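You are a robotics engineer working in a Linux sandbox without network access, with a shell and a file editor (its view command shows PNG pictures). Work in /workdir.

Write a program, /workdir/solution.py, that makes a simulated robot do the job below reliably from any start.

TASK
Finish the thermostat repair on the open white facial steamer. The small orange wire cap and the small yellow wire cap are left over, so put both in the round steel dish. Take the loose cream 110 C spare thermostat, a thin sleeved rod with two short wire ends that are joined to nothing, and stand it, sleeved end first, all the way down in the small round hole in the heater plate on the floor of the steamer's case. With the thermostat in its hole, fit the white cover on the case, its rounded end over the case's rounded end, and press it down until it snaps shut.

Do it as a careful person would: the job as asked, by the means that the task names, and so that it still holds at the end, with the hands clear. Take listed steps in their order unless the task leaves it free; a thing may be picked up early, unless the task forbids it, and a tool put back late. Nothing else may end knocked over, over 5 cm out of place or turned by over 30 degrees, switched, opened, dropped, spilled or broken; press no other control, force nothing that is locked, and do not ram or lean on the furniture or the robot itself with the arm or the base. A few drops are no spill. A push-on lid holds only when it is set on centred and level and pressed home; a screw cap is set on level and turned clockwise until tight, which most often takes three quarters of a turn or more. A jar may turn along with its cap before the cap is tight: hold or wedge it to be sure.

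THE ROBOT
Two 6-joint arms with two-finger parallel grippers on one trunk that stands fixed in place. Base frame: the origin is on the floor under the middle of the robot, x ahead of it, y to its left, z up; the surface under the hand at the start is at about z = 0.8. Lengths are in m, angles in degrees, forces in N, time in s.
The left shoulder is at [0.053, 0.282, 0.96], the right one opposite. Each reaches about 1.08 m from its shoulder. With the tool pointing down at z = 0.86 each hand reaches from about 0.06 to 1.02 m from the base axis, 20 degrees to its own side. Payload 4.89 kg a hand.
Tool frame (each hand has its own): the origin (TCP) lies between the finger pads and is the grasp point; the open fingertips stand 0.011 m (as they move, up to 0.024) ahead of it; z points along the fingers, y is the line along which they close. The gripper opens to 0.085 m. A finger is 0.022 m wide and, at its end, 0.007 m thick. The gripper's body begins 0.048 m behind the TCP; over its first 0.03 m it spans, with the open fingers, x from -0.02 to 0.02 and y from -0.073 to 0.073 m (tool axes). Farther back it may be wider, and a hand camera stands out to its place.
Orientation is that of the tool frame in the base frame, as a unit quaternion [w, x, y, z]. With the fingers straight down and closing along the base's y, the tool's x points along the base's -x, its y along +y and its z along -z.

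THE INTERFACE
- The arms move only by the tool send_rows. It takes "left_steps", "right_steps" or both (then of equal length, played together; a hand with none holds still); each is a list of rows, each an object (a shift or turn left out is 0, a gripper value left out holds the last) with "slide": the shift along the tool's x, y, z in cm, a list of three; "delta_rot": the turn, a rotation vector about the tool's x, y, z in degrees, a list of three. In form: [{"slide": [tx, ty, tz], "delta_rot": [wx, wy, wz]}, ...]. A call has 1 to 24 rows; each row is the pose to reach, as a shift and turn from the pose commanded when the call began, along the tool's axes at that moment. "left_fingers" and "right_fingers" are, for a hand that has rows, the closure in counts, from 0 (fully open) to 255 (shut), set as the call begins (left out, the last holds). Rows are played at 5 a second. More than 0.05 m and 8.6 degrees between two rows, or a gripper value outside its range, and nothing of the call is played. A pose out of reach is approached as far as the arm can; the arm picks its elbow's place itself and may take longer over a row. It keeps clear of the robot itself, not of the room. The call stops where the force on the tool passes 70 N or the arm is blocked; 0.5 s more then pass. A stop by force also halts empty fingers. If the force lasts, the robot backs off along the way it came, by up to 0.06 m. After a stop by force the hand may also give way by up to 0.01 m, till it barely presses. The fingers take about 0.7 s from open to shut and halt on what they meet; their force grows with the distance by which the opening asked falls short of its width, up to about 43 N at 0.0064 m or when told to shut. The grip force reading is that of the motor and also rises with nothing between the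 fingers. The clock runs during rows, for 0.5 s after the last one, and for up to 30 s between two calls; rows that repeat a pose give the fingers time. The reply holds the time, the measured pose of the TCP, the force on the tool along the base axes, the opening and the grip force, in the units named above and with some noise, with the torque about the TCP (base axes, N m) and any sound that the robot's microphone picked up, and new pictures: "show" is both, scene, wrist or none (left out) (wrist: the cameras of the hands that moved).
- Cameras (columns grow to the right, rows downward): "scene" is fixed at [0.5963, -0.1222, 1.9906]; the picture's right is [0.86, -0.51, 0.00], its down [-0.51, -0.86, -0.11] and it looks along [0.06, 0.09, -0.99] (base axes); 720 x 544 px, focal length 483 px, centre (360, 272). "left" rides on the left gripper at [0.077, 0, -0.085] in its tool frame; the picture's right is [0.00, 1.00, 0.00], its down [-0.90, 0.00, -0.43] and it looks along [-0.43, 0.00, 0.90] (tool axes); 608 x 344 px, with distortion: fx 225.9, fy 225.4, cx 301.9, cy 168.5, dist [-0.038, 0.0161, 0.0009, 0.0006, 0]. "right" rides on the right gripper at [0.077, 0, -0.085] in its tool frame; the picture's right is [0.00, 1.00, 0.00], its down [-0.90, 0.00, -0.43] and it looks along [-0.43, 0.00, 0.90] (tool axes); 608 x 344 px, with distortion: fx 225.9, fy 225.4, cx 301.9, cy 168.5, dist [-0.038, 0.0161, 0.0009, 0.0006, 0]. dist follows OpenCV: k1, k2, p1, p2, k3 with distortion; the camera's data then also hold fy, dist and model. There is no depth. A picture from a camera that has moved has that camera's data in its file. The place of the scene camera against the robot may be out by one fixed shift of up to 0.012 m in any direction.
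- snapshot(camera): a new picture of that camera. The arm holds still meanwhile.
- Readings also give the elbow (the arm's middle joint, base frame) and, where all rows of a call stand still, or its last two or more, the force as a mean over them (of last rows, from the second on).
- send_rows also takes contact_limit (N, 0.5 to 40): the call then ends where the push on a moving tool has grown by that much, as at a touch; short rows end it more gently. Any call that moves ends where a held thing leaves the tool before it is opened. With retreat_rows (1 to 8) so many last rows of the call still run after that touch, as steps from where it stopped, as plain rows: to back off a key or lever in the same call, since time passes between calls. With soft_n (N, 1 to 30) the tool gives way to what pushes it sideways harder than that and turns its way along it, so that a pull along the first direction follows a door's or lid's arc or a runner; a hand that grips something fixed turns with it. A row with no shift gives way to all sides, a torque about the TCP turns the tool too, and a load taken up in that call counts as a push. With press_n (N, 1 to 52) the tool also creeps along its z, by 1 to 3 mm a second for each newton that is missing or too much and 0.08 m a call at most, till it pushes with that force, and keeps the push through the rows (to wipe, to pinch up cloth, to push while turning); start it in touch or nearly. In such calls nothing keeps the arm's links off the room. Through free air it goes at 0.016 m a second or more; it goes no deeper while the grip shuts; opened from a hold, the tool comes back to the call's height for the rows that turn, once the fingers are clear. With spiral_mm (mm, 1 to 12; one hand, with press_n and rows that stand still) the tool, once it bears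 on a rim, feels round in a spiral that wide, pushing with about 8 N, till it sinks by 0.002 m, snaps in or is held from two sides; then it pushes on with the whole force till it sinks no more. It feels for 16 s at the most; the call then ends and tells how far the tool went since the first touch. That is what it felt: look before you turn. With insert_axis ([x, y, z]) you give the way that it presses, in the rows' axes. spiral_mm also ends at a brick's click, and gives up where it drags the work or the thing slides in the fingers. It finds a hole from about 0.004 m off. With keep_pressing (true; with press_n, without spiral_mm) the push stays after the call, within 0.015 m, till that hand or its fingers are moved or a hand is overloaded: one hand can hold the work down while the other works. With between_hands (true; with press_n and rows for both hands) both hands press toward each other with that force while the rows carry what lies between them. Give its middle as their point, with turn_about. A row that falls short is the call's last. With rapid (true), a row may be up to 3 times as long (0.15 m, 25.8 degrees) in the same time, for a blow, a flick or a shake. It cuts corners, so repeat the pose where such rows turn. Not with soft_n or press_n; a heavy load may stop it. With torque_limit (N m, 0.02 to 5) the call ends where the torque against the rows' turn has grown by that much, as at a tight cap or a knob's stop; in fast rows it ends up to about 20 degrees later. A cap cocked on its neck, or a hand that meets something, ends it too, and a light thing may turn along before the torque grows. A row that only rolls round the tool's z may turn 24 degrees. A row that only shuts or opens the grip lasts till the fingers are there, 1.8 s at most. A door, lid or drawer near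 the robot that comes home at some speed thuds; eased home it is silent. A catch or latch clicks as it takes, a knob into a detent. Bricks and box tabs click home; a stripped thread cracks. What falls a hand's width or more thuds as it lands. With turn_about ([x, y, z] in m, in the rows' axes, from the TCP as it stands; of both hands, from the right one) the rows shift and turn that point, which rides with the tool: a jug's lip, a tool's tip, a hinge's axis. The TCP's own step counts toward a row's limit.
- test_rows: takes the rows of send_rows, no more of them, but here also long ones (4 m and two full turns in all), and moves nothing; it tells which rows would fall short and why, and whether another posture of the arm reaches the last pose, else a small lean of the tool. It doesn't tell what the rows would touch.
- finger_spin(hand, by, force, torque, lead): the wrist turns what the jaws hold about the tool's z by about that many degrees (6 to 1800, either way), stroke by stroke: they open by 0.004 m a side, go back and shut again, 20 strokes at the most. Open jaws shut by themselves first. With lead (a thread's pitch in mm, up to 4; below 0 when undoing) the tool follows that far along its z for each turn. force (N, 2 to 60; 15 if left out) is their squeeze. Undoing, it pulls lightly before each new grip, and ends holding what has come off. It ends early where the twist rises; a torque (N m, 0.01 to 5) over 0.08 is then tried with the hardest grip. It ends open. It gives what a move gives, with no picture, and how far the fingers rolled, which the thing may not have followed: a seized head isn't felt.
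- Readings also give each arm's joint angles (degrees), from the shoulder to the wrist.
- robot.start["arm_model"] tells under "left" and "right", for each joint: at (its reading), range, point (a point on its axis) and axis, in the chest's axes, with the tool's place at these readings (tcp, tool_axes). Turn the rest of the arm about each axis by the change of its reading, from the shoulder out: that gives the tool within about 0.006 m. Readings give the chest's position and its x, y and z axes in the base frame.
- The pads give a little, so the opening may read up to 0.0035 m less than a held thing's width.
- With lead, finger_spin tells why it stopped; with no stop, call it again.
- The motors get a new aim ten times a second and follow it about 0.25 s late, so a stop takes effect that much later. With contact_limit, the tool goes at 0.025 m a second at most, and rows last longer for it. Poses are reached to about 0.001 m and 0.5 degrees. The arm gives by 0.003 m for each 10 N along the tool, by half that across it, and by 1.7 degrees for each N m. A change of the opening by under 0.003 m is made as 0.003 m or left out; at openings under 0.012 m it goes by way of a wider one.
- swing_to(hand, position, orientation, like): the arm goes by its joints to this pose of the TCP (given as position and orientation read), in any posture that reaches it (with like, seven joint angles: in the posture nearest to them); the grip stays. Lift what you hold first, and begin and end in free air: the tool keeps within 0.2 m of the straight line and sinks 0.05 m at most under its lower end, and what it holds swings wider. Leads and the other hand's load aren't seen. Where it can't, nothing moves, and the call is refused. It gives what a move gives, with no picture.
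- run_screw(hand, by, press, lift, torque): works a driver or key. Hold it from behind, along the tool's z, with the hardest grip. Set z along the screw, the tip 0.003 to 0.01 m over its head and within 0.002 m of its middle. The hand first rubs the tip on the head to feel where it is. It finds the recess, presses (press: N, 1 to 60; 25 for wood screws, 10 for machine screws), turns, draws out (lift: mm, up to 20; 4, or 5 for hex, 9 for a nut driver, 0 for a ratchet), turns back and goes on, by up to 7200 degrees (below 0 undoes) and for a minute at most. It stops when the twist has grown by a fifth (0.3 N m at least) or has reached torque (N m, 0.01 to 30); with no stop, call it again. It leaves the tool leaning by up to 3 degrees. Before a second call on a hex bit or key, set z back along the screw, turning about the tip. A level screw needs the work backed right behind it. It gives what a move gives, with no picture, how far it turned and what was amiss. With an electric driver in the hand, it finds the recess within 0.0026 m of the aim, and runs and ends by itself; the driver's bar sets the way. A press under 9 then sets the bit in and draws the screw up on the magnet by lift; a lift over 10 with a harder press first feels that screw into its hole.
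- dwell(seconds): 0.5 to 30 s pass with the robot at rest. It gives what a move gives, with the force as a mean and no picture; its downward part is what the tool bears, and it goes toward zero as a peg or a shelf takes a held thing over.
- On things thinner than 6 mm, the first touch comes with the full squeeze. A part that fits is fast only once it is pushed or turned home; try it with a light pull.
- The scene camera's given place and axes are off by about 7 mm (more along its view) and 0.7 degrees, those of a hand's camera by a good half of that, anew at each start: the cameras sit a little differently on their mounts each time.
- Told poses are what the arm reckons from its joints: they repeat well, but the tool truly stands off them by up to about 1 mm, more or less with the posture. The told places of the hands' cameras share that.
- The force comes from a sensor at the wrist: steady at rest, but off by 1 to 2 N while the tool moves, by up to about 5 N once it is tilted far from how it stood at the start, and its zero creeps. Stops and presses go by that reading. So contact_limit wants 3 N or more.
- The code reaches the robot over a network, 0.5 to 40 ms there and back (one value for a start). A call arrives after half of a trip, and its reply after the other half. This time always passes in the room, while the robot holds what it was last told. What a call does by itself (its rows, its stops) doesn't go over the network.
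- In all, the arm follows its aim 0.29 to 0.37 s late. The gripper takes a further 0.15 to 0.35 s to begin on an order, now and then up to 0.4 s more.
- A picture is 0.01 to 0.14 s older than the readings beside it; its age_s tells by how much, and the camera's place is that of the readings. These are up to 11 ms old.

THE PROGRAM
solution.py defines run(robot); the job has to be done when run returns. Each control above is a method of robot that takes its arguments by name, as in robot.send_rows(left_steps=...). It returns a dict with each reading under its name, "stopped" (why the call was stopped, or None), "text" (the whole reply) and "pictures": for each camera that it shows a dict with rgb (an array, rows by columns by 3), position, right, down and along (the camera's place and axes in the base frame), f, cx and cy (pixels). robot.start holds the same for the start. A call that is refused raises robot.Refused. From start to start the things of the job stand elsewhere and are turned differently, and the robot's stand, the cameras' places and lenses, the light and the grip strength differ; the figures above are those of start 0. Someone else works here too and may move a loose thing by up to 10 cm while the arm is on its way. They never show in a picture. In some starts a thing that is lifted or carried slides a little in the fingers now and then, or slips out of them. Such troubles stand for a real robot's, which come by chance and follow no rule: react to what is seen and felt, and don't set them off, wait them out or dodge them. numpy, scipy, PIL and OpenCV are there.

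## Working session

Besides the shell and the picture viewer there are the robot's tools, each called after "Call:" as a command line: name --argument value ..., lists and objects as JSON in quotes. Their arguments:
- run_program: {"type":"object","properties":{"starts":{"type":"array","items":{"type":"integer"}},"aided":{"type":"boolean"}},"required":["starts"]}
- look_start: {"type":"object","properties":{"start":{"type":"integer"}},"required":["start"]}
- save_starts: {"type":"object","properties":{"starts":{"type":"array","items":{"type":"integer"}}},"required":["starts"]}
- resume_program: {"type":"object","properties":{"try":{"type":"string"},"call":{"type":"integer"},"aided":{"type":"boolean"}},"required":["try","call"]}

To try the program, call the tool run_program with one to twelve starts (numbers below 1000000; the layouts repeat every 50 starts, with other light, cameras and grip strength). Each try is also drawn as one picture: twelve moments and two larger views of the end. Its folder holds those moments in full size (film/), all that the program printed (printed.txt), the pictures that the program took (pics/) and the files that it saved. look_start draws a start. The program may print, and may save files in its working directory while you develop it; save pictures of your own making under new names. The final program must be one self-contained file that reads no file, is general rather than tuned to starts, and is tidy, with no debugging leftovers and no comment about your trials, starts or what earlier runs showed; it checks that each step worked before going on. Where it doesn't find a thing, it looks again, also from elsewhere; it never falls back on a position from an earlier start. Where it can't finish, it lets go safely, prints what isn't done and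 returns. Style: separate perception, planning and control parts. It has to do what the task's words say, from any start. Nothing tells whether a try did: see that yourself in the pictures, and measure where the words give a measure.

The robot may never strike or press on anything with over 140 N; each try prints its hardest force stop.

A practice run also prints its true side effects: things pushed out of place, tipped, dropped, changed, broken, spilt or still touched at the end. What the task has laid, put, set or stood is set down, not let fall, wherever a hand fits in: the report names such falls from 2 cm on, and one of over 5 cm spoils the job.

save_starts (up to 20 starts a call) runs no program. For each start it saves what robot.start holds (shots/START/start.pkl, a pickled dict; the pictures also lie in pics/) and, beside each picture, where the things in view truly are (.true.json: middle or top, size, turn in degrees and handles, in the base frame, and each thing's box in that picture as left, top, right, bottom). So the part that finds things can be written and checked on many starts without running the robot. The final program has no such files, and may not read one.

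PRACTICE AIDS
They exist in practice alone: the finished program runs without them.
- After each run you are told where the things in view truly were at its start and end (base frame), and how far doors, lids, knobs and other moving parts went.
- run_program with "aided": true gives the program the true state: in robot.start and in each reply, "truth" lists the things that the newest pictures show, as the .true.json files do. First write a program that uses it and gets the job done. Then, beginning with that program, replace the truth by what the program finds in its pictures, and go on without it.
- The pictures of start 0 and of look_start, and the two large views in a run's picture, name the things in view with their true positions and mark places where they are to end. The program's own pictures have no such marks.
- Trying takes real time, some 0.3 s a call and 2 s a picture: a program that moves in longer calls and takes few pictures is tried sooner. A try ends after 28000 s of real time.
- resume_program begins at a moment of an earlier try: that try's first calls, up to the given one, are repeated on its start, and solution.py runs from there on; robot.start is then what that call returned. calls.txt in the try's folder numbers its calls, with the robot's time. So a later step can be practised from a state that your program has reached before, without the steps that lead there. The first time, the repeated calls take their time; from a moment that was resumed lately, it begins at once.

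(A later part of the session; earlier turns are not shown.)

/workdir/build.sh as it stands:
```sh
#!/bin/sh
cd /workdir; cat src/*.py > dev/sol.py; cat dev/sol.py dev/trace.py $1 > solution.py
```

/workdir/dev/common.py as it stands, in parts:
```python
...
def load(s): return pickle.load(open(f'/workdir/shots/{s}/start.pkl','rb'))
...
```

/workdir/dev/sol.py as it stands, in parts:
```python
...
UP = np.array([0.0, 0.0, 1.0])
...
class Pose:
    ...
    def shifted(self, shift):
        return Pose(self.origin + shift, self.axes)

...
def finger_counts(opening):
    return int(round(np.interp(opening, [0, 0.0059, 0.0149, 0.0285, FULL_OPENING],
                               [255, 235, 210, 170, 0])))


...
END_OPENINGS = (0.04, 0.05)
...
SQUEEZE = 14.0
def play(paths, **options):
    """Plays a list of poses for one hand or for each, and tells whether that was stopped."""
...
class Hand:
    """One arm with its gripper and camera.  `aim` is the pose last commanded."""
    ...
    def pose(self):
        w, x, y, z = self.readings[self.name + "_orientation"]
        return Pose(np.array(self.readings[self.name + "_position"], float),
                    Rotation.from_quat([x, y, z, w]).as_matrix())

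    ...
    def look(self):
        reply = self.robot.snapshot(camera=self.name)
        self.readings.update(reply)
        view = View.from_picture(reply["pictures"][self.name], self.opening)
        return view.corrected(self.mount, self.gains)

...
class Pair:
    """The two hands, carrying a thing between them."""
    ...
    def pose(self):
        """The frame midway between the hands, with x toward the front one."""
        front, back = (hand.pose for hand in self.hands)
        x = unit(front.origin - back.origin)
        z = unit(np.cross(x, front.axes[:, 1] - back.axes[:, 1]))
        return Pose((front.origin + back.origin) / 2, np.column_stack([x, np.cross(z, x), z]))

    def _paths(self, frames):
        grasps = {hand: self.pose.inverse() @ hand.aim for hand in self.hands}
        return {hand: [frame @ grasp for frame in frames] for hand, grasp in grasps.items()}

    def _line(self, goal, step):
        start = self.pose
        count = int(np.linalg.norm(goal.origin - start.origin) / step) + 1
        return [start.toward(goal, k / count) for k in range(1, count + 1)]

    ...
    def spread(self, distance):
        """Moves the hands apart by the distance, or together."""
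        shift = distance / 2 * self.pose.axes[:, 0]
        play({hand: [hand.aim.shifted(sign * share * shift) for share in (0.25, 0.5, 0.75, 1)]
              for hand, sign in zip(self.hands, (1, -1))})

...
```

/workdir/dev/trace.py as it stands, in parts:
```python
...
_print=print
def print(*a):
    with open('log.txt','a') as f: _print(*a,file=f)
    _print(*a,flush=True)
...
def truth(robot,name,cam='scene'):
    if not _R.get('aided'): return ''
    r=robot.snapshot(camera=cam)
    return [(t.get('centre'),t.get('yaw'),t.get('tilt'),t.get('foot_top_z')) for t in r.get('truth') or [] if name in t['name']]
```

Call:
resume_program --try "050_start337" --call 254 --aided true

```text
start 337: the program ran to its end; ended at 367 s after 3 calls; force stops 0; side effects: steamer/cap is still touched; picture: runs/051_start337/film.png
truly, at the start (base frame, m): wire cap middle [0.944, 0.316, 0.81], turned 96.0 degrees; steel parts dish middle [0.414, 0.083, 0.821], turned -3.0 degrees; wire cap middle [0.952, 0.277, 0.81], turned 79.0 degrees; spare thermostat middle [0.451, -0.15, 0.804], turned 90.0 degrees; heater hole top [0.723, 0.01, 0.819], turned -90.0 degrees; facial steamer middle [0.695, -0.008, 0.875], turned -90.0 degrees; heat knob middle [0.595, -0.024, 0.889], turned to 35.0 degrees (shut -35.0, open 35.0); steam nozzle middle [0.695, -0.25, 0.87], turned to 0.0 degrees (shut 0.0, open 90.0); steamer power switch middle [0.592, 0.031, 0.884], turned to -25.0 degrees (shut -25.0, open 25.0); white switch lead middle [0.655, 0.063, 0.9]; red wire splice middle [0.705, 0.002, 0.882], turned 106.0 degrees; thermostat lead middle [0.664, -0.004, 0.861]; white lamp lead middle [0.669, 0.076, 0.881]; insulating tape middle [0.7, 0.335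, 0.814], turned 50.0 degrees; red wire middle [0.696, 0.04, 0.884]; thermostat lead middle [0.649, 0.02, 0.842]
truly, at the end (base frame, m): wire cap middle [0.422, 0.098, 0.819], turned 63.0 degrees; steel parts dish middle [0.414, 0.083, 0.821], turned -3.0 degrees; wire cap middle [0.406, 0.068, 0.819], turned 63.0 degrees; facial steamer middle [0.695, -0.008, 0.875], turned -90.0 degrees; steamer cover middle [0.695, -0.007, 0.982], turned -90.0 degrees; steam nozzle middle [0.695, -0.25, 0.87], turned to 0.0 degrees (shut 0.0, open 90.0); insulating tape middle [0.755, 0.195, 0.814], turned -70.0 degrees; foam mat middle [0.771, 0.147, 0.802], turned -86.0 degrees; insulating tape middle [0.7, 0.335, 0.814], turned 50.0 degrees; bit screwdriver middle [0.879, -0.03, 0.817], turned 104.0 degrees; burnt thermostat middle [0.915, 0.214, 0.809], turned 107.0 degrees; soldering station dial middle [0.965, -0.22, 0.839], turned to 0.0 degrees (shut 0.0, open 270.0); soldering iron middle [1.025, -0.214, 0.898], turned 0.0 degrees; soldering station middle [1.025, -0.22, 0.853], turned -90.0 degrees; soldering station cord middle [1.061, -0.032, 0.811]; steamer cord middle [0.593, 0.491, 0.807]
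truly, parts that move: heat knob turns from -35 (shut) to 35 (open) degrees: 35 at the start, 35 to 35 on the way, 35 at the end; steam nozzle turns from 0 (shut) to 90 (open) degrees: 0 at the start, 0 to 0 on the way, 0 at the end; steamer power switch turns from -25 (shut) to 25 (open) degrees: -25 at the start, -25 to -25 on the way, -25 at the end; fuse test button slides from 0 (shut) to 2 (open) mm: -0 at the start, -0 to -0 on the way, -0 at the end; breaker test button slides from 0 (shut) to 2 (open) mm: -0 at the start, -0 to -0 on the way, -0 at the end; soldering station dial turns from 0 (shut) to 270 (open) degrees: 0 at the start, 0 to 0 on the way, 0 at the end
clock: 367.2
left_position: [0.6957, 0.1177, 0.9912]
left_orientation: [-0.205, -0.674, 0.679, -0.206]
left_ft_force: [0.4, 17.4, 0.8]
left_mean force: [0.38, 17.18, 0.62]
left_wrist_torque: [0.21, 0.0, -0.34]
left_gripper_width: 0.0407
left_grasp_force: 1.8
left_joint angles: [3.0, 25.6, 0.0, 87.6, 115.2, 56.2, 93.2]
left_elbow: [0.2429, 0.403, 1.3431]
right_position: [0.6945, -0.1363, 0.9913]
right_orientation: [-0.187, 0.682, 0.682, 0.187]
right_ft_force: [0.2, -16.0, 1.4]
right_mean force: [-0.01, -15.64, 1.38]
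right_wrist_torque: [-0.31, -0.03, 0.09]
right_gripper_width: 0.0513
right_grasp_force: 1.7
right_joint angles: [2.4, 24.8, 0.0, 87.5, 113.7, 59.3, 92.7]
right_elbow: [0.2379, -0.4059, 1.3461]
left joints allow a turn about the tool's z of: [270.0, -80.0]
right joints allow a turn about the tool's z of: [80.0, -260.0]
chest position: [-0.0, -0.0001, 0.96]
chest axes: [[1.0, 0.0, 0.0], [0.0, 1.0, 0.0], [0.0, 0.0, 1.0]]
[('facial steamer', [0.695, -0.008, 0.875], -90.0, 0), ('steamer cover', [0.695, -0.007, 0.982], -90.0, 0)]
[('steamer cover', [0.695, -0.007, 0.982], -90.0, 0)]
[('steamer cover', [0.695, -0.007, 0.982], -90.0, 0)]
```

```bash
cd /workdir && cat > dev/pr.py <<'E'

def run(robot):
    rd=dict(robot.start); hands=[Hand(robot,n,rd) for n in ('left','right')]
    pair=Pair(*hands)
    def show(tag):
        _print(tag, rd['clock'], str(rd.get('stopped'))[:140], 'span %.4f squeeze %.1f'%(pair.span,pair.squeeze), pair.pose.origin, [h.opening for h in hands], rd['left_ft_force'], rd['right_ft_force'], truth(robot,'cover'))
    show('start')
    for k in range(3):
        play({h:[h.aim]*2 for h in hands}); show('still')
    play({hand: [hand.aim] * 8 for hand in hands}, between_hands=True, press_n=SQUEEZE); show('retake')
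    for k in range(2):
        play(pair._paths(pair._line(pair.pose.shifted(-0.008*UP), 0.01))); show('down')
E
./build.sh dev/pr.py
```

```text
(no output)
```

Call:
resume_program --try "050_start337" --call 254 --aided true

```text
start 337: the program ran to its end; ended at 376 s after 13 calls; force stops 0; side effects: steamer/cap is still touched; picture: runs/052_start337/film.png
truly, at the start (base frame, m): wire cap middle [0.944, 0.316, 0.81], turned 96.0 degrees; steel parts dish middle [0.414, 0.083, 0.821], turned -3.0 degrees; wire cap middle [0.952, 0.277, 0.81], turned 79.0 degrees; spare thermostat middle [0.451, -0.15, 0.804], turned 90.0 degrees; heater hole top [0.723, 0.01, 0.819], turned -90.0 degrees; facial steamer middle [0.695, -0.008, 0.875], turned -90.0 degrees; heat knob middle [0.595, -0.024, 0.889], turned to 35.0 degrees (shut -35.0, open 35.0); steam nozzle middle [0.695, -0.25, 0.87], turned to 0.0 degrees (shut 0.0, open 90.0); steamer power switch middle [0.592, 0.031, 0.884], turned to -25.0 degrees (shut -25.0, open 25.0); white switch lead middle [0.655, 0.063, 0.9]; red wire splice middle [0.705, 0.002, 0.882], turned 106.0 degrees; thermostat lead middle [0.664, -0.004, 0.861]; white lamp lead middle [0.669, 0.076, 0.881]; insulating tape middle [0.7, 0.335, 0.814], turned 50.0 degrees; red wire middle [0.696, 0.04, 0.884]; thermostat lead middle [0.649, 0.02, 0.842]
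truly, at the end (base frame, m): wire cap middle [0.422, 0.098, 0.819], turned 63.0 degrees; steel parts dish middle [0.414, 0.083, 0.821], turned -3.0 degrees; wire cap middle [0.406, 0.068, 0.819], turned 63.0 degrees; facial steamer middle [0.695, -0.008, 0.875], turned -90.0 degrees; steamer cover middle [0.696, -0.008, 0.964], turned -89.0 degrees; steam nozzle middle [0.695, -0.25, 0.87], turned to 0.0 degrees (shut 0.0, open 90.0); insulating tape middle [0.755, 0.195, 0.814], turned -70.0 degrees; foam mat middle [0.771, 0.147, 0.802], turned -86.0 degrees; insulating tape middle [0.7, 0.335, 0.814], turned 50.0 degrees; bit screwdriver middle [0.879, -0.03, 0.817], turned 104.0 degrees; burnt thermostat middle [0.915, 0.214, 0.809], turned 107.0 degrees; soldering station dial middle [0.965, -0.22, 0.839], turned to 0.0 degrees (shut 0.0, open 270.0); soldering iron middle [1.025, -0.214, 0.898], turned 0.0 degrees; soldering station middle [1.025, -0.22, 0.853], turned -90.0 degrees; soldering station cord middle [1.061, -0.032, 0.811]; steamer cord middle [0.593, 0.491, 0.807]
truly, parts that move: heat knob turns from -35 (shut) to 35 (open) degrees: 35 at the start, 35 to 35 on the way, 35 at the end; steam nozzle turns from 0 (shut) to 90 (open) degrees: 0 at the start, 0 to 0 on the way, 0 at the end; steamer power switch turns from -25 (shut) to 25 (open) degrees: -25 at the start, -25 to -25 on the way, -25 at the end; soldering station dial turns from 0 (shut) to 270 (open) degrees: 0 at the start, 0 to 0 on the way, 0 at the end
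start 367.2 None span 0.2540 squeeze 16.7 [ 0.6951 -0.0093  0.9912] [0.0407, 0.0513] [0.4, 17.4, 0.8] [0.2, -16.0, 1.4] [([0.695, -0.007, 0.982], -90.0, 0, [0.965, 0.998])]
still 368.2 None span 0.2540 squeeze 16.4 [ 0.6951 -0.0093  0.9912] [0.0407, 0.0513] [0.6, 17.2, 0.5] [-0.2, -15.6, 1.9] [([0.695, -0.007, 0.982], -90.0, 0, [0.965, 0.998])]
still 370.0 None span 0.2544 squeeze 17.1 [ 0.6951 -0.009   0.9914] [0.041, 0.0456] [1.8, 17.8, 1.2] [-1.3, -16.4, 1.2] [([0.696, -0.007, 0.981], -90.0, 0, [0.965, 0.998])]
still 371.8 None span 0.2546 squeeze 18.0 [ 0.6953 -0.0094  0.9914] [0.041, 0.0452] [0.7, 18.7, 1.1] [-0.3, -17.2, 1.0] [([0.695, -0.007, 0.981], -90.0, 0, [0.964, 0.997])]
retake 374.6 None span 0.2538 squeeze 12.7 [ 0.6949 -0.0091  0.9909] [0.0407, 0.0509] [0.7, 13.4, 0.5] [-0.5, -12.0, 1.9] [([0.696, -0.007, 0.98], -89.0, 2, [0.96, 1.0])]
down 375.6 None span 0.2539 squeeze 12.9 [ 0.6948 -0.0091  0.9836] [0.0407, 0.0509] [1.3, 13.4, 0.8] [-1.1, -12.3, 1.4] [([0.696, -0.007, 0.973], -89.0, 3, [0.952, 0.993])]
down 376.4 None span 0.2537 squeeze 12.6 [ 0.6948 -0.009   0.9756] [0.0407, 0.0509] [1.5, 13.2, 0.8] [-0.5, -12.0, 2.1] [([0.696, -0.008, 0.964], -89.0, 3, [0.944, 0.985])]
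```

Call:
resume_program --try "050_start348" --call 245 --aided true

```text
start 348: the program ran to its end; ended at 373 s after 13 calls; force stops 0; side effects: none; picture: runs/053_start348/film.png
truly, at the start (base frame, m): wire cap middle [0.944, 0.266, 0.81], turned 96.0 degrees; steel parts dish middle [0.424, 0.23, 0.821], turned 89.0 degrees; wire cap middle [0.952, 0.227, 0.81], turned 79.0 degrees; spare thermostat middle [0.451, -0.2, 0.804], turned 90.0 degrees; facial steamer middle [0.695, -0.058, 0.875], turned -90.0 degrees; heat knob middle [0.595, -0.074, 0.889], turned to 35.0 degrees (shut -35.0, open 35.0); steam nozzle middle [0.695, -0.3, 0.87], turned to 0.0 degrees (shut 0.0, open 90.0); steamer power switch middle [0.592, -0.019, 0.884], turned to -25.0 degrees (shut -25.0, open 25.0); wired thermostat middle [0.646, -0.082, 0.844], turned 177.0 degrees; thermostat lead middle [0.664, -0.054, 0.861]; red wire splice middle [0.705, -0.048, 0.882], turned 106.0 degrees; red wire middle [0.696, -0.01, 0.884]; brown wire splice middle [0.669, -0.035, 0.842], turned 16.0 degrees; heater wire middle [0.712, -0.002, 0.857]; blue wire middle [0.711, 0.014, 0.871]; insulating tape middle [0.7, 0.285, 0.814], turned 50.0 degrees
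truly, at the end (base frame, m): wire cap middle [0.42, 0.213, 0.819], turned 81.0 degrees; steel parts dish middle [0.424, 0.23, 0.821], turned 89.0 degrees; wire cap middle [0.425, 0.246, 0.819], turned 82.0 degrees; spare thermostat middle [0.724, -0.041, 0.85], turned -169.0 degrees; facial steamer middle [0.695, -0.058, 0.875], turned -90.0 degrees; steamer cover middle [0.865, -0.254, 0.819], turned -88.0 degrees; soldering station dial middle [0.965, -0.27, 0.839], turned to 0.0 degrees (shut 0.0, open 270.0); bit screwdriver middle [0.879, -0.08, 0.817], turned 104.0 degrees; soldering station middle [1.025, -0.27, 0.853], turned -90.0 degrees; soldering iron middle [1.025, -0.264, 0.898], turned 0.0 degrees; red wire splice middle [0.704, -0.05, 0.882], turned 103.0 degrees; steam nozzle middle [0.695, -0.3, 0.87], turned to 0.0 degrees (shut 0.0, open 90.0); red wire middle [0.696, -0.01, 0.884]; soldering iron lead middle [1.05, -0.534, 0.813]; thermostat lead middle [0.663, -0.055, 0.861]; brown wire splice middle [0.668, -0.035, 0.842], turned 15.0 degrees
truly, parts that move: heat knob turns from -35 (shut) to 35 (open) degrees: 35 at the start, 35 to 35 on the way, 35 at the end; steam nozzle turns from 0 (shut) to 90 (open) degrees: 0 at the start, 0 to 0 on the way, 0 at the end; steamer power switch turns from -25 (shut) to 25 (open) degrees: -25 at the start, -25 to -25 on the way, -25 at the end; fuse test button slides from 0 (shut) to 2 (open) mm: -0 at the start, -0 to -0 on the way, -0 at the end; work lamp switch turns from -25 (shut) to 25 (open) degrees: 25 at the start, 25 to 25 on the way, 25 at the end; soldering station dial turns from 0 (shut) to 270 (open) degrees: 0 at the start, 0 to 0 on the way, 0 at the end
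start 366.1 None span 0.3236 squeeze -0.7 [ 0.8665 -0.2567  0.9124] [0.0403, 0.0512] [1.8, 0.1, 1.5] [-2.3, 3.2, -1.3] [([0.865, -0.254, 0.819], -88.0, 1, [0.8, 0.837])]
still 367.2 None span 0.3235 squeeze -0.5 [ 0.8666 -0.2567  0.9123] [0.0403, 0.0512] [1.4, 0.1, 1.8] [-2.2, 3.0, -1.2] [([0.865, -0.254, 0.819], -88.0, 1, [0.8, 0.837])]
still 368.3 None span 0.3235 squeeze -0.5 [ 0.8666 -0.2567  0.9123] [0.0403, 0.0512] [1.7, 0.3, 1.6] [-2.4, 3.2, -1.4] [([0.865, -0.254, 0.819], -88.0, 1, [0.8, 0.837])]
still 369.4 None span 0.3235 squeeze -0.8 [ 0.8666 -0.2567  0.9123] [0.0403, 0.0512] [1.5, -0.1, 1.5] [-2.2, 3.3, -1.4] [([0.865, -0.254, 0.819], -88.0, 1, [0.8, 0.837])]
retake 370.5 None span 0.3064 squeeze -0.3 [ 0.8659 -0.2557  0.9126] [0.0403, 0.0512] [2.0, 0.8, 0.8] [-2.5, 2.4, -1.1] [([0.865, -0.254, 0.819], -88.0, 1, [0.8, 0.837])]
down 371.4 None span 0.3062 squeeze -0.9 [ 0.8664 -0.256   0.9044] [0.0403, 0.0512] [0.9, -0.1, 1.7] [-2.6, 3.2, -0.7] [([0.865, -0.254, 0.819], -88.0, 1, [0.8, 0.837])]
down 372.9 None span 0.3046 squeeze -3.0 [ 0.8667 -0.256   0.8992] [0.0403, 0.0504] [0.7, -0.4, 1.1] [-2.5, 2.6, 7.9] [([0.865, -0.254, 0.819], -88.0, 1, [0.8, 0.837])]
```

```bash
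cd /workdir && cat > dev/pr.py <<'E'

def run(robot):
    rd=dict(robot.start); hands=[Hand(robot,n,rd) for n in ('left','right')]
    pair=Pair(*hands)
    def show(tag):
        _print(tag, rd['clock'], str(rd.get('stopped'))[:140], 'span %.4f squeeze %.1f'%(pair.span,pair.squeeze), pair.pose.origin, [h.opening for h in hands], rd['left_ft_force'], rd['right_ft_force'], truth(robot,'cover'))
    show('start'); _print([h.pose.origin for h in hands])
    play({hand: [hand.aim] * 8 for hand in hands}, between_hands=True, press_n=SQUEEZE); show('take'); _print(rd['text'][-400:])
    g=pair.pose.shifted(0.02*UP)
    play(pair._paths(pair._line(g, 0.01)+[g])); show('up')
    for h in hands: h.look()
    for k in range(2):
        play({h:[h.aim]*2 for h in hands}); show('still')
E
./build.sh dev/pr.py
```

```text
(no output)
```

Call:
resume_program --try "050_start348" --call 240 --aided true

```text
start 348: the program ran to its end; ended at 364 s after 11 calls; force stops 0; side effects: steamer/cap is still touched; picture: runs/054_start348/film.png
truly, at the start (base frame, m): wire cap middle [0.944, 0.266, 0.81], turned 96.0 degrees; steel parts dish middle [0.424, 0.23, 0.821], turned 89.0 degrees; wire cap middle [0.952, 0.227, 0.81], turned 79.0 degrees; spare thermostat middle [0.451, -0.2, 0.804], turned 90.0 degrees; facial steamer middle [0.695, -0.058, 0.875], turned -90.0 degrees; heat knob middle [0.595, -0.074, 0.889], turned to 35.0 degrees (shut -35.0, open 35.0); steam nozzle middle [0.695, -0.3, 0.87], turned to 0.0 degrees (shut 0.0, open 90.0); steamer power switch middle [0.592, -0.019, 0.884], turned to -25.0 degrees (shut -25.0, open 25.0); wired thermostat middle [0.646, -0.082, 0.844], turned 177.0 degrees; thermostat lead middle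 [0.664, -0.054, 0.861]; red wire splice middle [0.705, -0.048, 0.882], turned 106.0 degrees; red wire middle [0.696, -0.01, 0.884]; brown wire splice middle [0.669, -0.035, 0.842], turned 16.0 degrees; heater wire middle [0.712, -0.002, 0.857]; blue wire middle [0.711, 0.014, 0.871]; insulating tape middle [0.7, 0.285, 0.814], turned 50.0 degrees
truly, at the end (base frame, m): steel parts dish middle [0.424, 0.23, 0.821], turned 89.0 degrees; facial steamer middle [0.695, -0.058, 0.875], turned -90.0 degrees; bit screwdriver middle [0.879, -0.08, 0.817], turned 104.0 degrees; steamer cover middle [0.864, -0.254, 0.838], turned -88.0 degrees; soldering station dial middle [0.965, -0.27, 0.839], turned to 0.0 degrees (shut 0.0, open 270.0); red wire splice middle [0.704, -0.05, 0.882], turned 103.0 degrees; soldering iron middle [1.025, -0.264, 0.898], turned 0.0 degrees; soldering station middle [1.025, -0.27, 0.853], turned -90.0 degrees; steam nozzle middle [0.695, -0.3, 0.87], turned to 0.0 degrees (shut 0.0, open 90.0); soldering station cord middle [1.061, -0.082, 0.811]; red wire middle [0.696, -0.01, 0.884]; thermostat lead middle [0.663, -0.055, 0.861]; brown wire splice middle [0.668, -0.035, 0.842], turned 15.0 degrees; soldering iron lead middle [1.05, -0.534, 0.813]; foam mat middle [0.771, 0.097, 0.802], turned -86.0 degrees; heat knob middle [0.595, -0.074, 0.889], turned to 35.0 degrees (shut -35.0, open 35.0)
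truly, parts that move: heat knob turns from -35 (shut) to 35 (open) degrees: 35 at the start, 35 to 35 on the way, 35 at the end; steam nozzle turns from 0 (shut) to 90 (open) degrees: 0 at the start, 0 to 0 on the way, 0 at the end; steamer power switch turns from -25 (shut) to 25 (open) degrees: -25 at the start, -25 to -25 on the way, -25 at the end; fuse test button slides from 0 (shut) to 2 (open) mm: -0 at the start, -0 to -0 on the way, -0 at the end; work lamp switch turns from -25 (shut) to 25 (open) degrees: 25 at the start, 25 to 25 on the way, 25 at the end; soldering station dial turns from 0 (shut) to 270 (open) degrees: 0 at the start, 0 to 0 on the way, 0 at the end
start 356.4 None span 0.2576 squeeze -1.1 [ 0.8659 -0.2555  0.8279] [0.0403, 0.0504] [0.6, 0.5, 0.9] [-2.7, 2.6, -1.2] [([0.866, -0.254, 0.819], -88.0, 1, [0.8, 0.837])]
[array([ 0.8613, -0.1269,  0.8313]), array([ 0.8704, -0.3842,  0.8245])]
take 359.5 None span 0.2548 squeeze 13.5 [ 0.8671 -0.2558  0.8288] [0.0413, 0.0509] [-0.9, 14.8, 3.7] [0.5, -12.1, -2.0] [([0.865, -0.254, 0.819], -88.0, 1, [0.8, 0.838])]
[-0.41, -0.4, -0.47]
right_gripper_width: 0.0509
right_grasp_force: 1.2
right_joint angles: [-15.9, 55.2, 0.0, 57.8, 102.4, 59.3, 69.8]
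right_elbow: [0.398, -0.5089, 1.202]
left joints allow a turn about the tool's z of: [290.0, -60.0]
right joints allow a turn about the tool's z of: [100.0, -240.0]
chest position: [0.0, 0.0001, 0.96]
chest axes: [[1.0, 0.0, 0.0], [0.0, 1.0, 0.0], [0.0, 0.0, 1.0]]
up 361.6 None span 0.2545 squeeze 13.8 [ 0.8669 -0.2561  0.8477] [0.0403, 0.0509] [-1.4, 15.2, 0.7] [-0.3, -12.3, -2.3] [([0.864, -0.254, 0.838], -88.0, 1, [0.819, 0.856])]
still 362.8 None span 0.2545 squeeze 14.1 [ 0.8669 -0.2561  0.8477] [0.0403, 0.0509] [-1.6, 15.7, 0.4] [-0.2, -12.4, -2.2] [([0.864, -0.254, 0.838], -88.0, 1, [0.819, 0.856])]
still 363.9 None span 0.2545 squeeze 13.9 [ 0.8669 -0.2561  0.8477] [0.0403, 0.0512] [-1.2, 15.4, 1.0] [-0.3, -12.4, -2.2] [([0.864, -0.254, 0.838], -88.0, 1, [0.819, 0.856])]
```

```bash
cd /workdir && cat > dev/pr.py <<'E'

def run(robot):
    rd=dict(robot.start); hands=[Hand(robot,n,rd) for n in ('left','right')]
    pair=Pair(*hands)
    def show(tag):
        _print(tag, rd['clock'], str(rd.get('stopped'))[:140], 'span %.4f squeeze %.1f'%(pair.span,pair.squeeze), pair.pose.origin, [h.opening for h in hands], rd['left_ft_force'], rd['right_ft_force'], truth(robot,'cover'))
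    show('start'); _print([h.pose.origin for h in hands])
    g=pair.pose.shifted(0.02*UP)
    play(pair._paths(pair._line(g, 0.01)+[g])); show('up')
    for k in range(2):
        play({h:[h.aim]*2 for h in hands}); show('still')
E
./build.sh dev/pr.py
```

```text
(no output)
```

Call:
resume_program --try "050_start348" --call 241 --aided true

```text
start 348: the program ran to its end; ended at 364 s after 7 calls; force stops 0; side effects: steamer/cap is still touched; picture: runs/055_start348/film.png
truly, at the start (base frame, m): wire cap middle [0.944, 0.266, 0.81], turned 96.0 degrees; steel parts dish middle [0.424, 0.23, 0.821], turned 89.0 degrees; wire cap middle [0.952, 0.227, 0.81], turned 79.0 degrees; spare thermostat middle [0.451, -0.2, 0.804], turned 90.0 degrees; facial steamer middle [0.695, -0.058, 0.875], turned -90.0 degrees; heat knob middle [0.595, -0.074, 0.889], turned to 35.0 degrees (shut -35.0, open 35.0); steam nozzle middle [0.695, -0.3, 0.87], turned to 0.0 degrees (shut 0.0, open 90.0); steamer power switch middle [0.592, -0.019, 0.884], turned to -25.0 degrees (shut -25.0, open 25.0); wired thermostat middle [0.646, -0.082, 0.844], turned 177.0 degrees; thermostat lead middle [0.664, -0.054, 0.861]; red wire splice middle [0.705, -0.048, 0.882], turned 106.0 degrees; red wire middle [0.696, -0.01, 0.884]; brown wire splice middle [0.669, -0.035, 0.842], turned 16.0 degrees; heater wire middle [0.712, -0.002, 0.857]; blue wire middle [0.711, 0.014, 0.871]; insulating tape middle [0.7, 0.285, 0.814], turned 50.0 degrees
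truly, at the end (base frame, m): steel parts dish middle [0.424, 0.23, 0.821], turned 89.0 degrees; facial steamer middle [0.695, -0.058, 0.875], turned -90.0 degrees; bit screwdriver middle [0.879, -0.08, 0.817], turned 104.0 degrees; steamer cover middle [0.866, -0.254, 0.822], turned -88.0 degrees; soldering station dial middle [0.965, -0.27, 0.839], turned to 0.0 degrees (shut 0.0, open 270.0); red wire splice middle [0.704, -0.05, 0.882], turned 103.0 degrees; soldering station middle [1.025, -0.27, 0.853], turned -90.0 degrees; soldering iron middle [1.025, -0.264, 0.898], turned 0.0 degrees; steam nozzle middle [0.695, -0.3, 0.87], turned to 0.0 degrees (shut 0.0, open 90.0); soldering station cord middle [1.061, -0.082, 0.811]; red wire middle [0.696, -0.01, 0.884]; thermostat lead middle [0.663, -0.055, 0.861]; brown wire splice middle [0.668, -0.035, 0.842], turned 15.0 degrees; soldering iron lead middle [1.05, -0.534, 0.813]; foam mat middle [0.771, 0.097, 0.802], turned -86.0 degrees; heat knob middle [0.595, -0.074, 0.889], turned to 35.0 degrees (shut -35.0, open 35.0)
truly, parts that move: heat knob turns from -35 (shut) to 35 (open) degrees: 35 at the start, 35 to 35 on the way, 35 at the end; steam nozzle turns from 0 (shut) to 90 (open) degrees: 0 at the start, 0 to 0 on the way, 0 at the end; steamer power switch turns from -25 (shut) to 25 (open) degrees: -25 at the start, -25 to -25 on the way, -25 at the end; soldering station dial turns from 0 (shut) to 270 (open) degrees: 0 at the start, 0 to 0 on the way, 0 at the end
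start 359.9 None span 0.2552 squeeze 14.4 [ 0.8671 -0.256   0.8288] [0.0413, 0.0464] [0.3, 16.2, 3.3] [-0.2, -12.5, -1.4] [([0.865, -0.254, 0.819], -88.0, 1, [0.8, 0.837])]
[array([ 0.8633, -0.1285,  0.8316]), array([ 0.871 , -0.3835,  0.826 ])]
[361 p-1]    ! left stopped in row 2 (left hand): the held thing left the tool; the commanded pose is now the measured one None [0.8635, -0.1276, 0.8364] h-88.31 0.0403
[361 p-1]    ! right stopped in row 2 (left hand): the held thing left the tool; the commanded pose is now the measured one None [0.8704, -0.3833, 0.832] h91.81 0.0480
up 361.1 stopped in row 2 (left hand): the held thing left the tool; the commanded pose is now the measured one span 0.2558 squeeze 1.4 [ 0.8669 -0.2554  0.8342] [0.0403, 0.048] [1.3, 3.1, 0.3] [-2.4, 0.3, -1.6] [([0.866, -0.253, 0.822], -88.0, 3, [0.799, 0.845])]
still 363.2 None span 0.2555 squeeze 1.4 [ 0.8668 -0.2557  0.8344] [0.0403, 0.0504] [1.4, 3.1, 0.6] [-2.4, 0.3, -1.7] [([0.866, -0.254, 0.822], -88.0, 4, [0.799, 0.845])]
still 364.3 None span 0.2555 squeeze 1.3 [ 0.8668 -0.2557  0.8344] [0.0403, 0.0504] [1.3, 2.9, 0.6] [-2.4, 0.3, -1.8] [([0.866, -0.254, 0.822], -88.0, 4, [0.799, 0.845])]
```

```bash
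cd /workdir && python3 - <<'E'
import glob,re,pickle
for d in sorted(glob.glob('runs/04[127]_*')):
    try: L=open(d+'/log.txt').read().splitlines()
    except: continue
    out=[]
    for i,l in enumerate(L):
        m=re.match(r'\[\d+ p(\d+)\] held',l)
        if m:
            n=int(m.group(1)); w=[pickle.load(open(f'{d}/p{k}.pkl','rb'))['width'] for k in (n-1,n)]
            out.append(f"held w={w} {re.findall(r'\] h(-?[\d.]+)',l)}")
        if 'left the tool' in l and any(' held ' in x or ' span ' in x for x in L[max(0,i-8):i] if '!' not in x): out.append(l[l.index('!'):][:42]+' '+l[-7:]+' after '+[x for x in L[:i] if '!' not in x][-1].split()[2])
    print(d[5:],*out)
E
cat > dev/pr.py <<'E'

def run(robot):
    rd=dict(robot.start); hands=[Hand(robot,n,rd) for n in ('left','right')]
    pair=Pair(*hands)
    def show(tag):
        _print(tag, rd['clock'], str(rd.get('stopped'))[:140], 'span %.4f squeeze %.1f'%(pair.span,pair.squeeze), pair.pose.origin, [h.opening for h in hands], rd['left_grasp_force'], rd['right_grasp_force'], rd['left_ft_force'], rd['right_ft_force'], truth(robot,'cover'))
    show('start')
    g=pair.pose.shifted(-0.016*UP)
    play(pair._paths(pair._line(g, 0.01)+[g])); show('down')
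    for h in hands: h.look()
E
./build.sh dev/pr.py
```

```text
041_start1 held w=[0.04, 0.0509] ['91.65', '-0.14']
041_start11 held w=[0.0405, 0.0508] ['91.95', '0.39']
041_start26 held w=[0.0404, 0.0504] ['91.82', '0.23']
041_start37 held w=[0.0408, 0.0512] ['92.02', '-0.01']
041_start48 held w=[0.0389, 0.0503] ['90.99', '-0.32']
041_start5 held w=[0.0404, 0.0512] ['91.55', '-0.23']
042_start103 held w=[0.0407, 0.0508] ['91.26', '0.11']
042_start106 held w=[0.0404, 0.0504] ['92.69', '0.36']
042_start107 held w=[0.0404, 0.0504] ['90.99', '-0.87']
042_start108 held w=[0.04, 0.0507] ['92.91', '0.85']
042_start109 held w=[0.0404, 0.0504] ['90.88', '-0.38']
042_start110 held w=[0.0403, 0.0505] ['92.03', '-0.01']
042_start112 held w=[0.0404, 0.0504] ['92.40', '0.22']
042_start113 held w=[0.0404, 0.0504] ['91.50', '-0.79']
042_start114 held w=[0.04, 0.0508] ['91.53', '0.22']
042_start115 held w=[0.0403, 0.0508] ['91.93', '0.10']
042_start116 held w=[0.0413, 0.0509] ['92.37', '0.41']
042_start154 held w=[0.0403, 0.0508] ['91.35', '-0.37']
047_start217 held w=[0.04, 0.0509] ['91.22', '-0.54']
047_start218 held w=[0.0408, 0.0509] ['92.12', '-0.42'] ! left stopped in row 4 (left hand): the h  0.0403 after laid ! right stopped in row 4 (left hand): the   0.0504 after laid
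047_start219 held w=[0.0409, 0.0507] ['92.24', '0.41']
047_start220 held w=[0.0401, 0.0507] ['91.63', '-0.67']
047_start221 held w=[0.0408, 0.0512] ['92.74', '0.58']
047_start222 held w=[0.0405, 0.0507] ['91.84', '0.28']
047_start223 held w=[0.0409, 0.0504] ['91.27', '-0.59']
047_start224 held w=[0.0409, 0.0512] ['92.59', '0.90'] ! left stopped in row 1 (left hand): the h  0.0300 after carried ! right stopped in row 1 (left hand): the   0.0515 after carried
047_start225 held w=[0.0413, 0.0508] ['92.31', '-0.10'] ! left stopped in row 3 (left hand): the h  0.0399 after laid ! right stopped in row 3 (left hand): the   0.0504 after laid
047_start227 held w=[0.0399, 0.0508] ['91.73', '-0.18']
047_start228 held w=[0.0413, 0.0508] ['91.92', '0.23']
047_start237 held w=[0.04, 0.0504] ['90.78', '-0.91']
```

Call:
resume_program --try "050_start337" --call 255 --aided true

```text
start 337: the program ran to its end; ended at 370 s after 5 calls; force stops 0; side effects: steamer/cap is still touched; picture: runs/056_start337/film.png
truly, at the start (base frame, m): wire cap middle [0.944, 0.316, 0.81], turned 96.0 degrees; steel parts dish middle [0.414, 0.083, 0.821], turned -3.0 degrees; wire cap middle [0.952, 0.277, 0.81], turned 79.0 degrees; spare thermostat middle [0.451, -0.15, 0.804], turned 90.0 degrees; heater hole top [0.723, 0.01, 0.819], turned -90.0 degrees; facial steamer middle [0.695, -0.008, 0.875], turned -90.0 degrees; heat knob middle [0.595, -0.024, 0.889], turned to 35.0 degrees (shut -35.0, open 35.0); steam nozzle middle [0.695, -0.25, 0.87], turned to 0.0 degrees (shut 0.0, open 90.0); steamer power switch middle [0.592, 0.031, 0.884], turned to -25.0 degrees (shut -25.0, open 25.0); white switch lead middle [0.655, 0.063, 0.9]; red wire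 splice middle [0.705, 0.002, 0.882], turned 106.0 degrees; thermostat lead middle [0.664, -0.004, 0.861]; white lamp lead middle [0.669, 0.076, 0.881]; insulating tape middle [0.7, 0.335, 0.814], turned 50.0 degrees; red wire middle [0.696, 0.04, 0.884]; thermostat lead middle [0.649, 0.02, 0.842]
truly, at the end (base frame, m): wire cap middle [0.422, 0.098, 0.819], turned 63.0 degrees; steel parts dish middle [0.414, 0.083, 0.821], turned -3.0 degrees; wire cap middle [0.406, 0.068, 0.819], turned 63.0 degrees; facial steamer middle [0.695, -0.008, 0.875], turned -90.0 degrees; steamer cover middle [0.699, -0.007, 0.959], turned -91.0 degrees; steam nozzle middle [0.695, -0.25, 0.87], turned to 0.0 degrees (shut 0.0, open 90.0); heat knob middle [0.595, -0.024, 0.889], turned to 35.0 degrees (shut -35.0, open 35.0); insulating tape middle [0.755, 0.195, 0.814], turned -70.0 degrees; foam mat middle [0.771, 0.147, 0.802], turned -86.0 degrees; insulating tape middle [0.7, 0.335, 0.814], turned 50.0 degrees; bit screwdriver middle [0.879, -0.03, 0.817], turned 104.0 degrees; burnt thermostat middle [0.915, 0.214, 0.809], turned 107.0 degrees; soldering station dial middle [0.965, -0.22, 0.839], turned to 0.0 degrees (shut 0.0, open 270.0); soldering iron middle [1.025, -0.214, 0.898], turned 0.0 degrees; soldering station middle [1.025, -0.22, 0.853], turned -90.0 degrees; soldering station cord middle [1.061, -0.032, 0.811]
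truly, parts that move: heat knob turns from -35 (shut) to 35 (open) degrees: 35 at the start, 35 to 35 on the way, 35 at the end; steam nozzle turns from 0 (shut) to 90 (open) degrees: 0 at the start, 0 to 0 on the way, 0 at the end; steamer power switch turns from -25 (shut) to 25 (open) degrees: -25 at the start, -25 to -25 on the way, -25 at the end; soldering station dial turns from 0 (shut) to 270 (open) degrees: 0 at the start, 0 to 0 on the way, 0 at the end
start 369.3 None span 0.2544 squeeze 18.6 [ 0.6961 -0.0086  0.9756] [0.0372, 0.0509] 7.9 1.9 [2.2, 19.4, 0.9] [-1.8, -17.8, 1.8] [([0.697, -0.007, 0.966], -90.0, 1, [0.947, 0.984])]
[370 p-1]    ! left stopped in row 2 (left hand): the held thing left the tool; the commanded pose is now the measured one None [0.6977, 0.1187, 0.9671] h-89.37 0.0403
[370 p-1]    ! right stopped in row 2 (left hand): the held thing left the tool; the commanded pose is now the measured one None [0.6947, -0.1363, 0.9689] h89.07 0.0498
down 370.4 stopped in row 2 (left hand): the held thing left the tool; the commanded pose is now the measured one span 0.2550 squeeze 4.9 [ 0.6962 -0.0088  0.968 ] [0.0403, 0.0498] 1.0 0.0 [0.3, 5.4, 2.3] [-1.0, -4.3, 3.4] [([0.699, -0.007, 0.959], -91.0, 1, [0.941, 0.977])]
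```

```bash
cd /workdir; cat > dev/pr.py <<'E'

def run(robot):
    rd=dict(robot.start); hands=[Hand(robot,n,rd) for n in ('left','right')]
    pair=Pair(*hands)
    def show(tag):
        _print(tag, rd['clock'], str(rd.get('stopped'))[:70], 'span %.4f squeeze %.1f'%(pair.span,pair.squeeze), [h.opening for h in hands], rd['left_grasp_force'], rd['right_grasp_force'], [round(rd[h.name+'_ft_force'][2],1) for h in hands])
    def still(n,tag,**k):
        for i in range(n):
            play({h:[h.aim]*2 for h in hands},**k); show(tag)
    show('start'); _print([finger_counts(o) for o in END_OPENINGS])
    for f in (8,11,14,17,20):
        play({hand: [hand.aim] * 8 for hand in hands}, between_hands=True, press_n=f); show(f'take {f}')
        still(3,'   still')
    pair.spread(0.012); show('spread')
    still(1,'   still')
E
./build.sh dev/pr.py
```

```text
(no output)
```

Call:
resume_program --try "050_start348" --call 240

```text
start 348: the program ran to its end; ended at 389 s after 22 calls; force stops 0; side effects: steamer/cap is still touched; picture: runs/057_start348/film.png
truly, at the start (base frame, m): wire cap middle [0.944, 0.266, 0.81], turned 96.0 degrees; steel parts dish middle [0.424, 0.23, 0.821], turned 89.0 degrees; wire cap middle [0.952, 0.227, 0.81], turned 79.0 degrees; spare thermostat middle [0.451, -0.2, 0.804], turned 90.0 degrees; facial steamer middle [0.695, -0.058, 0.875], turned -90.0 degrees; heat knob middle [0.595, -0.074, 0.889], turned to 35.0 degrees (shut -35.0, open 35.0); steam nozzle middle [0.695, -0.3, 0.87], turned to 0.0 degrees (shut 0.0, open 90.0); steamer power switch middle [0.592, -0.019, 0.884], turned to -25.0 degrees (shut -25.0, open 25.0); wired thermostat middle [0.646, -0.082, 0.844], turned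 177.0 degrees; thermostat lead middle [0.664, -0.054, 0.861]; red wire splice middle [0.705, -0.048, 0.882], turned 106.0 degrees; red wire middle [0.696, -0.01, 0.884]; brown wire splice middle [0.669, -0.035, 0.842], turned 16.0 degrees; heater wire middle [0.712, -0.002, 0.857]; blue wire middle [0.711, 0.014, 0.871]; insulating tape middle [0.7, 0.285, 0.814], turned 50.0 degrees
truly, at the end (base frame, m): steel parts dish middle [0.424, 0.23, 0.821], turned 89.0 degrees; facial steamer middle [0.695, -0.058, 0.875], turned -90.0 degrees; bit screwdriver middle [0.879, -0.08, 0.817], turned 104.0 degrees; steamer cover middle [0.869, -0.254, 0.819], turned -87.0 degrees; soldering station dial middle [0.965, -0.27, 0.839], turned to 0.0 degrees (shut 0.0, open 270.0); red wire splice middle [0.704, -0.05, 0.882], turned 103.0 degrees; soldering station middle [1.025, -0.27, 0.853], turned -90.0 degrees; soldering iron middle [1.025, -0.264, 0.898], turned 0.0 degrees; steam nozzle middle [0.695, -0.3, 0.87], turned to 0.0 degrees (shut 0.0, open 90.0); soldering station cord middle [1.061, -0.082, 0.811]; red wire middle [0.696, -0.01, 0.884]; thermostat lead middle [0.663, -0.055, 0.861]; brown wire splice middle [0.668, -0.035, 0.842], turned 15.0 degrees; soldering iron lead middle [1.05, -0.534, 0.813]; foam mat middle [0.771, 0.097, 0.802], turned -86.0 degrees; heat knob middle [0.595, -0.074, 0.889], turned to 35.0 degrees (shut -35.0, open 35.0)
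truly, parts that move: heat knob turns from -35 (shut) to 35 (open) degrees: 35 at the start, 35 to 35 on the way, 35 at the end; steam nozzle turns from 0 (shut) to 90 (open) degrees: 0 at the start, 0 to 0 on the way, 0 at the end; steamer power switch turns from -25 (shut) to 25 (open) degrees: -25 at the start, -25 to -25 on the way, -25 at the end; soldering station dial turns from 0 (shut) to 270 (open) degrees: 0 at the start, 0 to 0 on the way, 0 at the end
start 356.4 None span 0.2576 squeeze -1.1 [0.0403, 0.0504] 0.0 0.0 [0.9, -1.2]
[135, 105]
take 8 358.7 None span 0.2552 squeeze 8.0 [0.0408, 0.0509] 1.0 0.3 [2.5, -1.4]
   still 359.7 None span 0.2552 squeeze 7.9 [0.0408, 0.0509] 0.5 0.3 [2.4, -1.5]
   still 360.8 None span 0.2552 squeeze 8.8 [0.0408, 0.0509] 0.9 0.1 [2.6, -1.6]
   still 361.9 None span 0.2552 squeeze 8.9 [0.0408, 0.0509] 1.1 0.0 [2.7, -1.3]
take 11 364.1 None span 0.2552 squeeze 10.4 [0.0408, 0.0509] 0.8 0.0 [3.0, -2.4]
   still 365.2 None span 0.2551 squeeze 10.4 [0.0408, 0.0509] 1.0 0.7 [2.9, -2.3]
   still 366.3 None span 0.2551 squeeze 10.2 [0.0408, 0.0509] 0.7 0.2 [2.6, -2.1]
   still 367.4 None span 0.2552 squeeze 10.2 [0.0408, 0.0509] 0.7 0.5 [2.8, -2.2]
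take 14 370.4 None span 0.2554 squeeze 14.4 [0.0384, 0.0512] 8.0 1.6 [3.6, -2.4]
   still 371.5 None span 0.2554 squeeze 14.4 [0.0384, 0.0512] 8.1 1.4 [3.3, -2.3]
   still 372.5 None span 0.2554 squeeze 14.5 [0.0384, 0.0512] 8.6 1.2 [3.4, -2.3]
   still 373.6 None span 0.2554 squeeze 14.3 [0.0384, 0.0512] 8.2 1.7 [3.3, -2.2]
take 17 375.9 None span 0.2553 squeeze 17.3 [0.0384, 0.0512] 7.7 1.7 [3.2, -2.3]
   still 377.0 None span 0.2553 squeeze 17.3 [0.0384, 0.0512] 8.1 1.7 [2.9, -2.4]
   still 378.0 None span 0.2553 squeeze 17.4 [0.0384, 0.0512] 8.0 1.5 [3.1, -2.3]
   still 379.1 None span 0.2553 squeeze 17.4 [0.0384, 0.0512] 8.0 1.2 [3.2, -2.4]
take 20 382.7 None span 0.2546 squeeze 22.0 [0.0384, 0.0525] 3.7 10.6 [3.7, -0.9]
   still 384.5 None span 0.2552 squeeze 21.2 [0.0384, 0.0472] 2.5 2.6 [3.8, -0.8]
   still 385.6 None span 0.2552 squeeze 21.0 [0.0384, 0.0472] 2.1 2.6 [3.6, -0.6]
   still 386.6 None span 0.2551 squeeze 21.0 [0.0384, 0.0472] 2.2 2.7 [3.5, -0.6]
spread 388.1 None span 0.2559 squeeze 7.8 [0.0384, 0.0464] 2.6 1.2 [2.6, 1.5]
   still 389.2 None span 0.2559 squeeze 7.8 [0.0384, 0.0464] 2.7 1.6 [2.4, 1.5]
```

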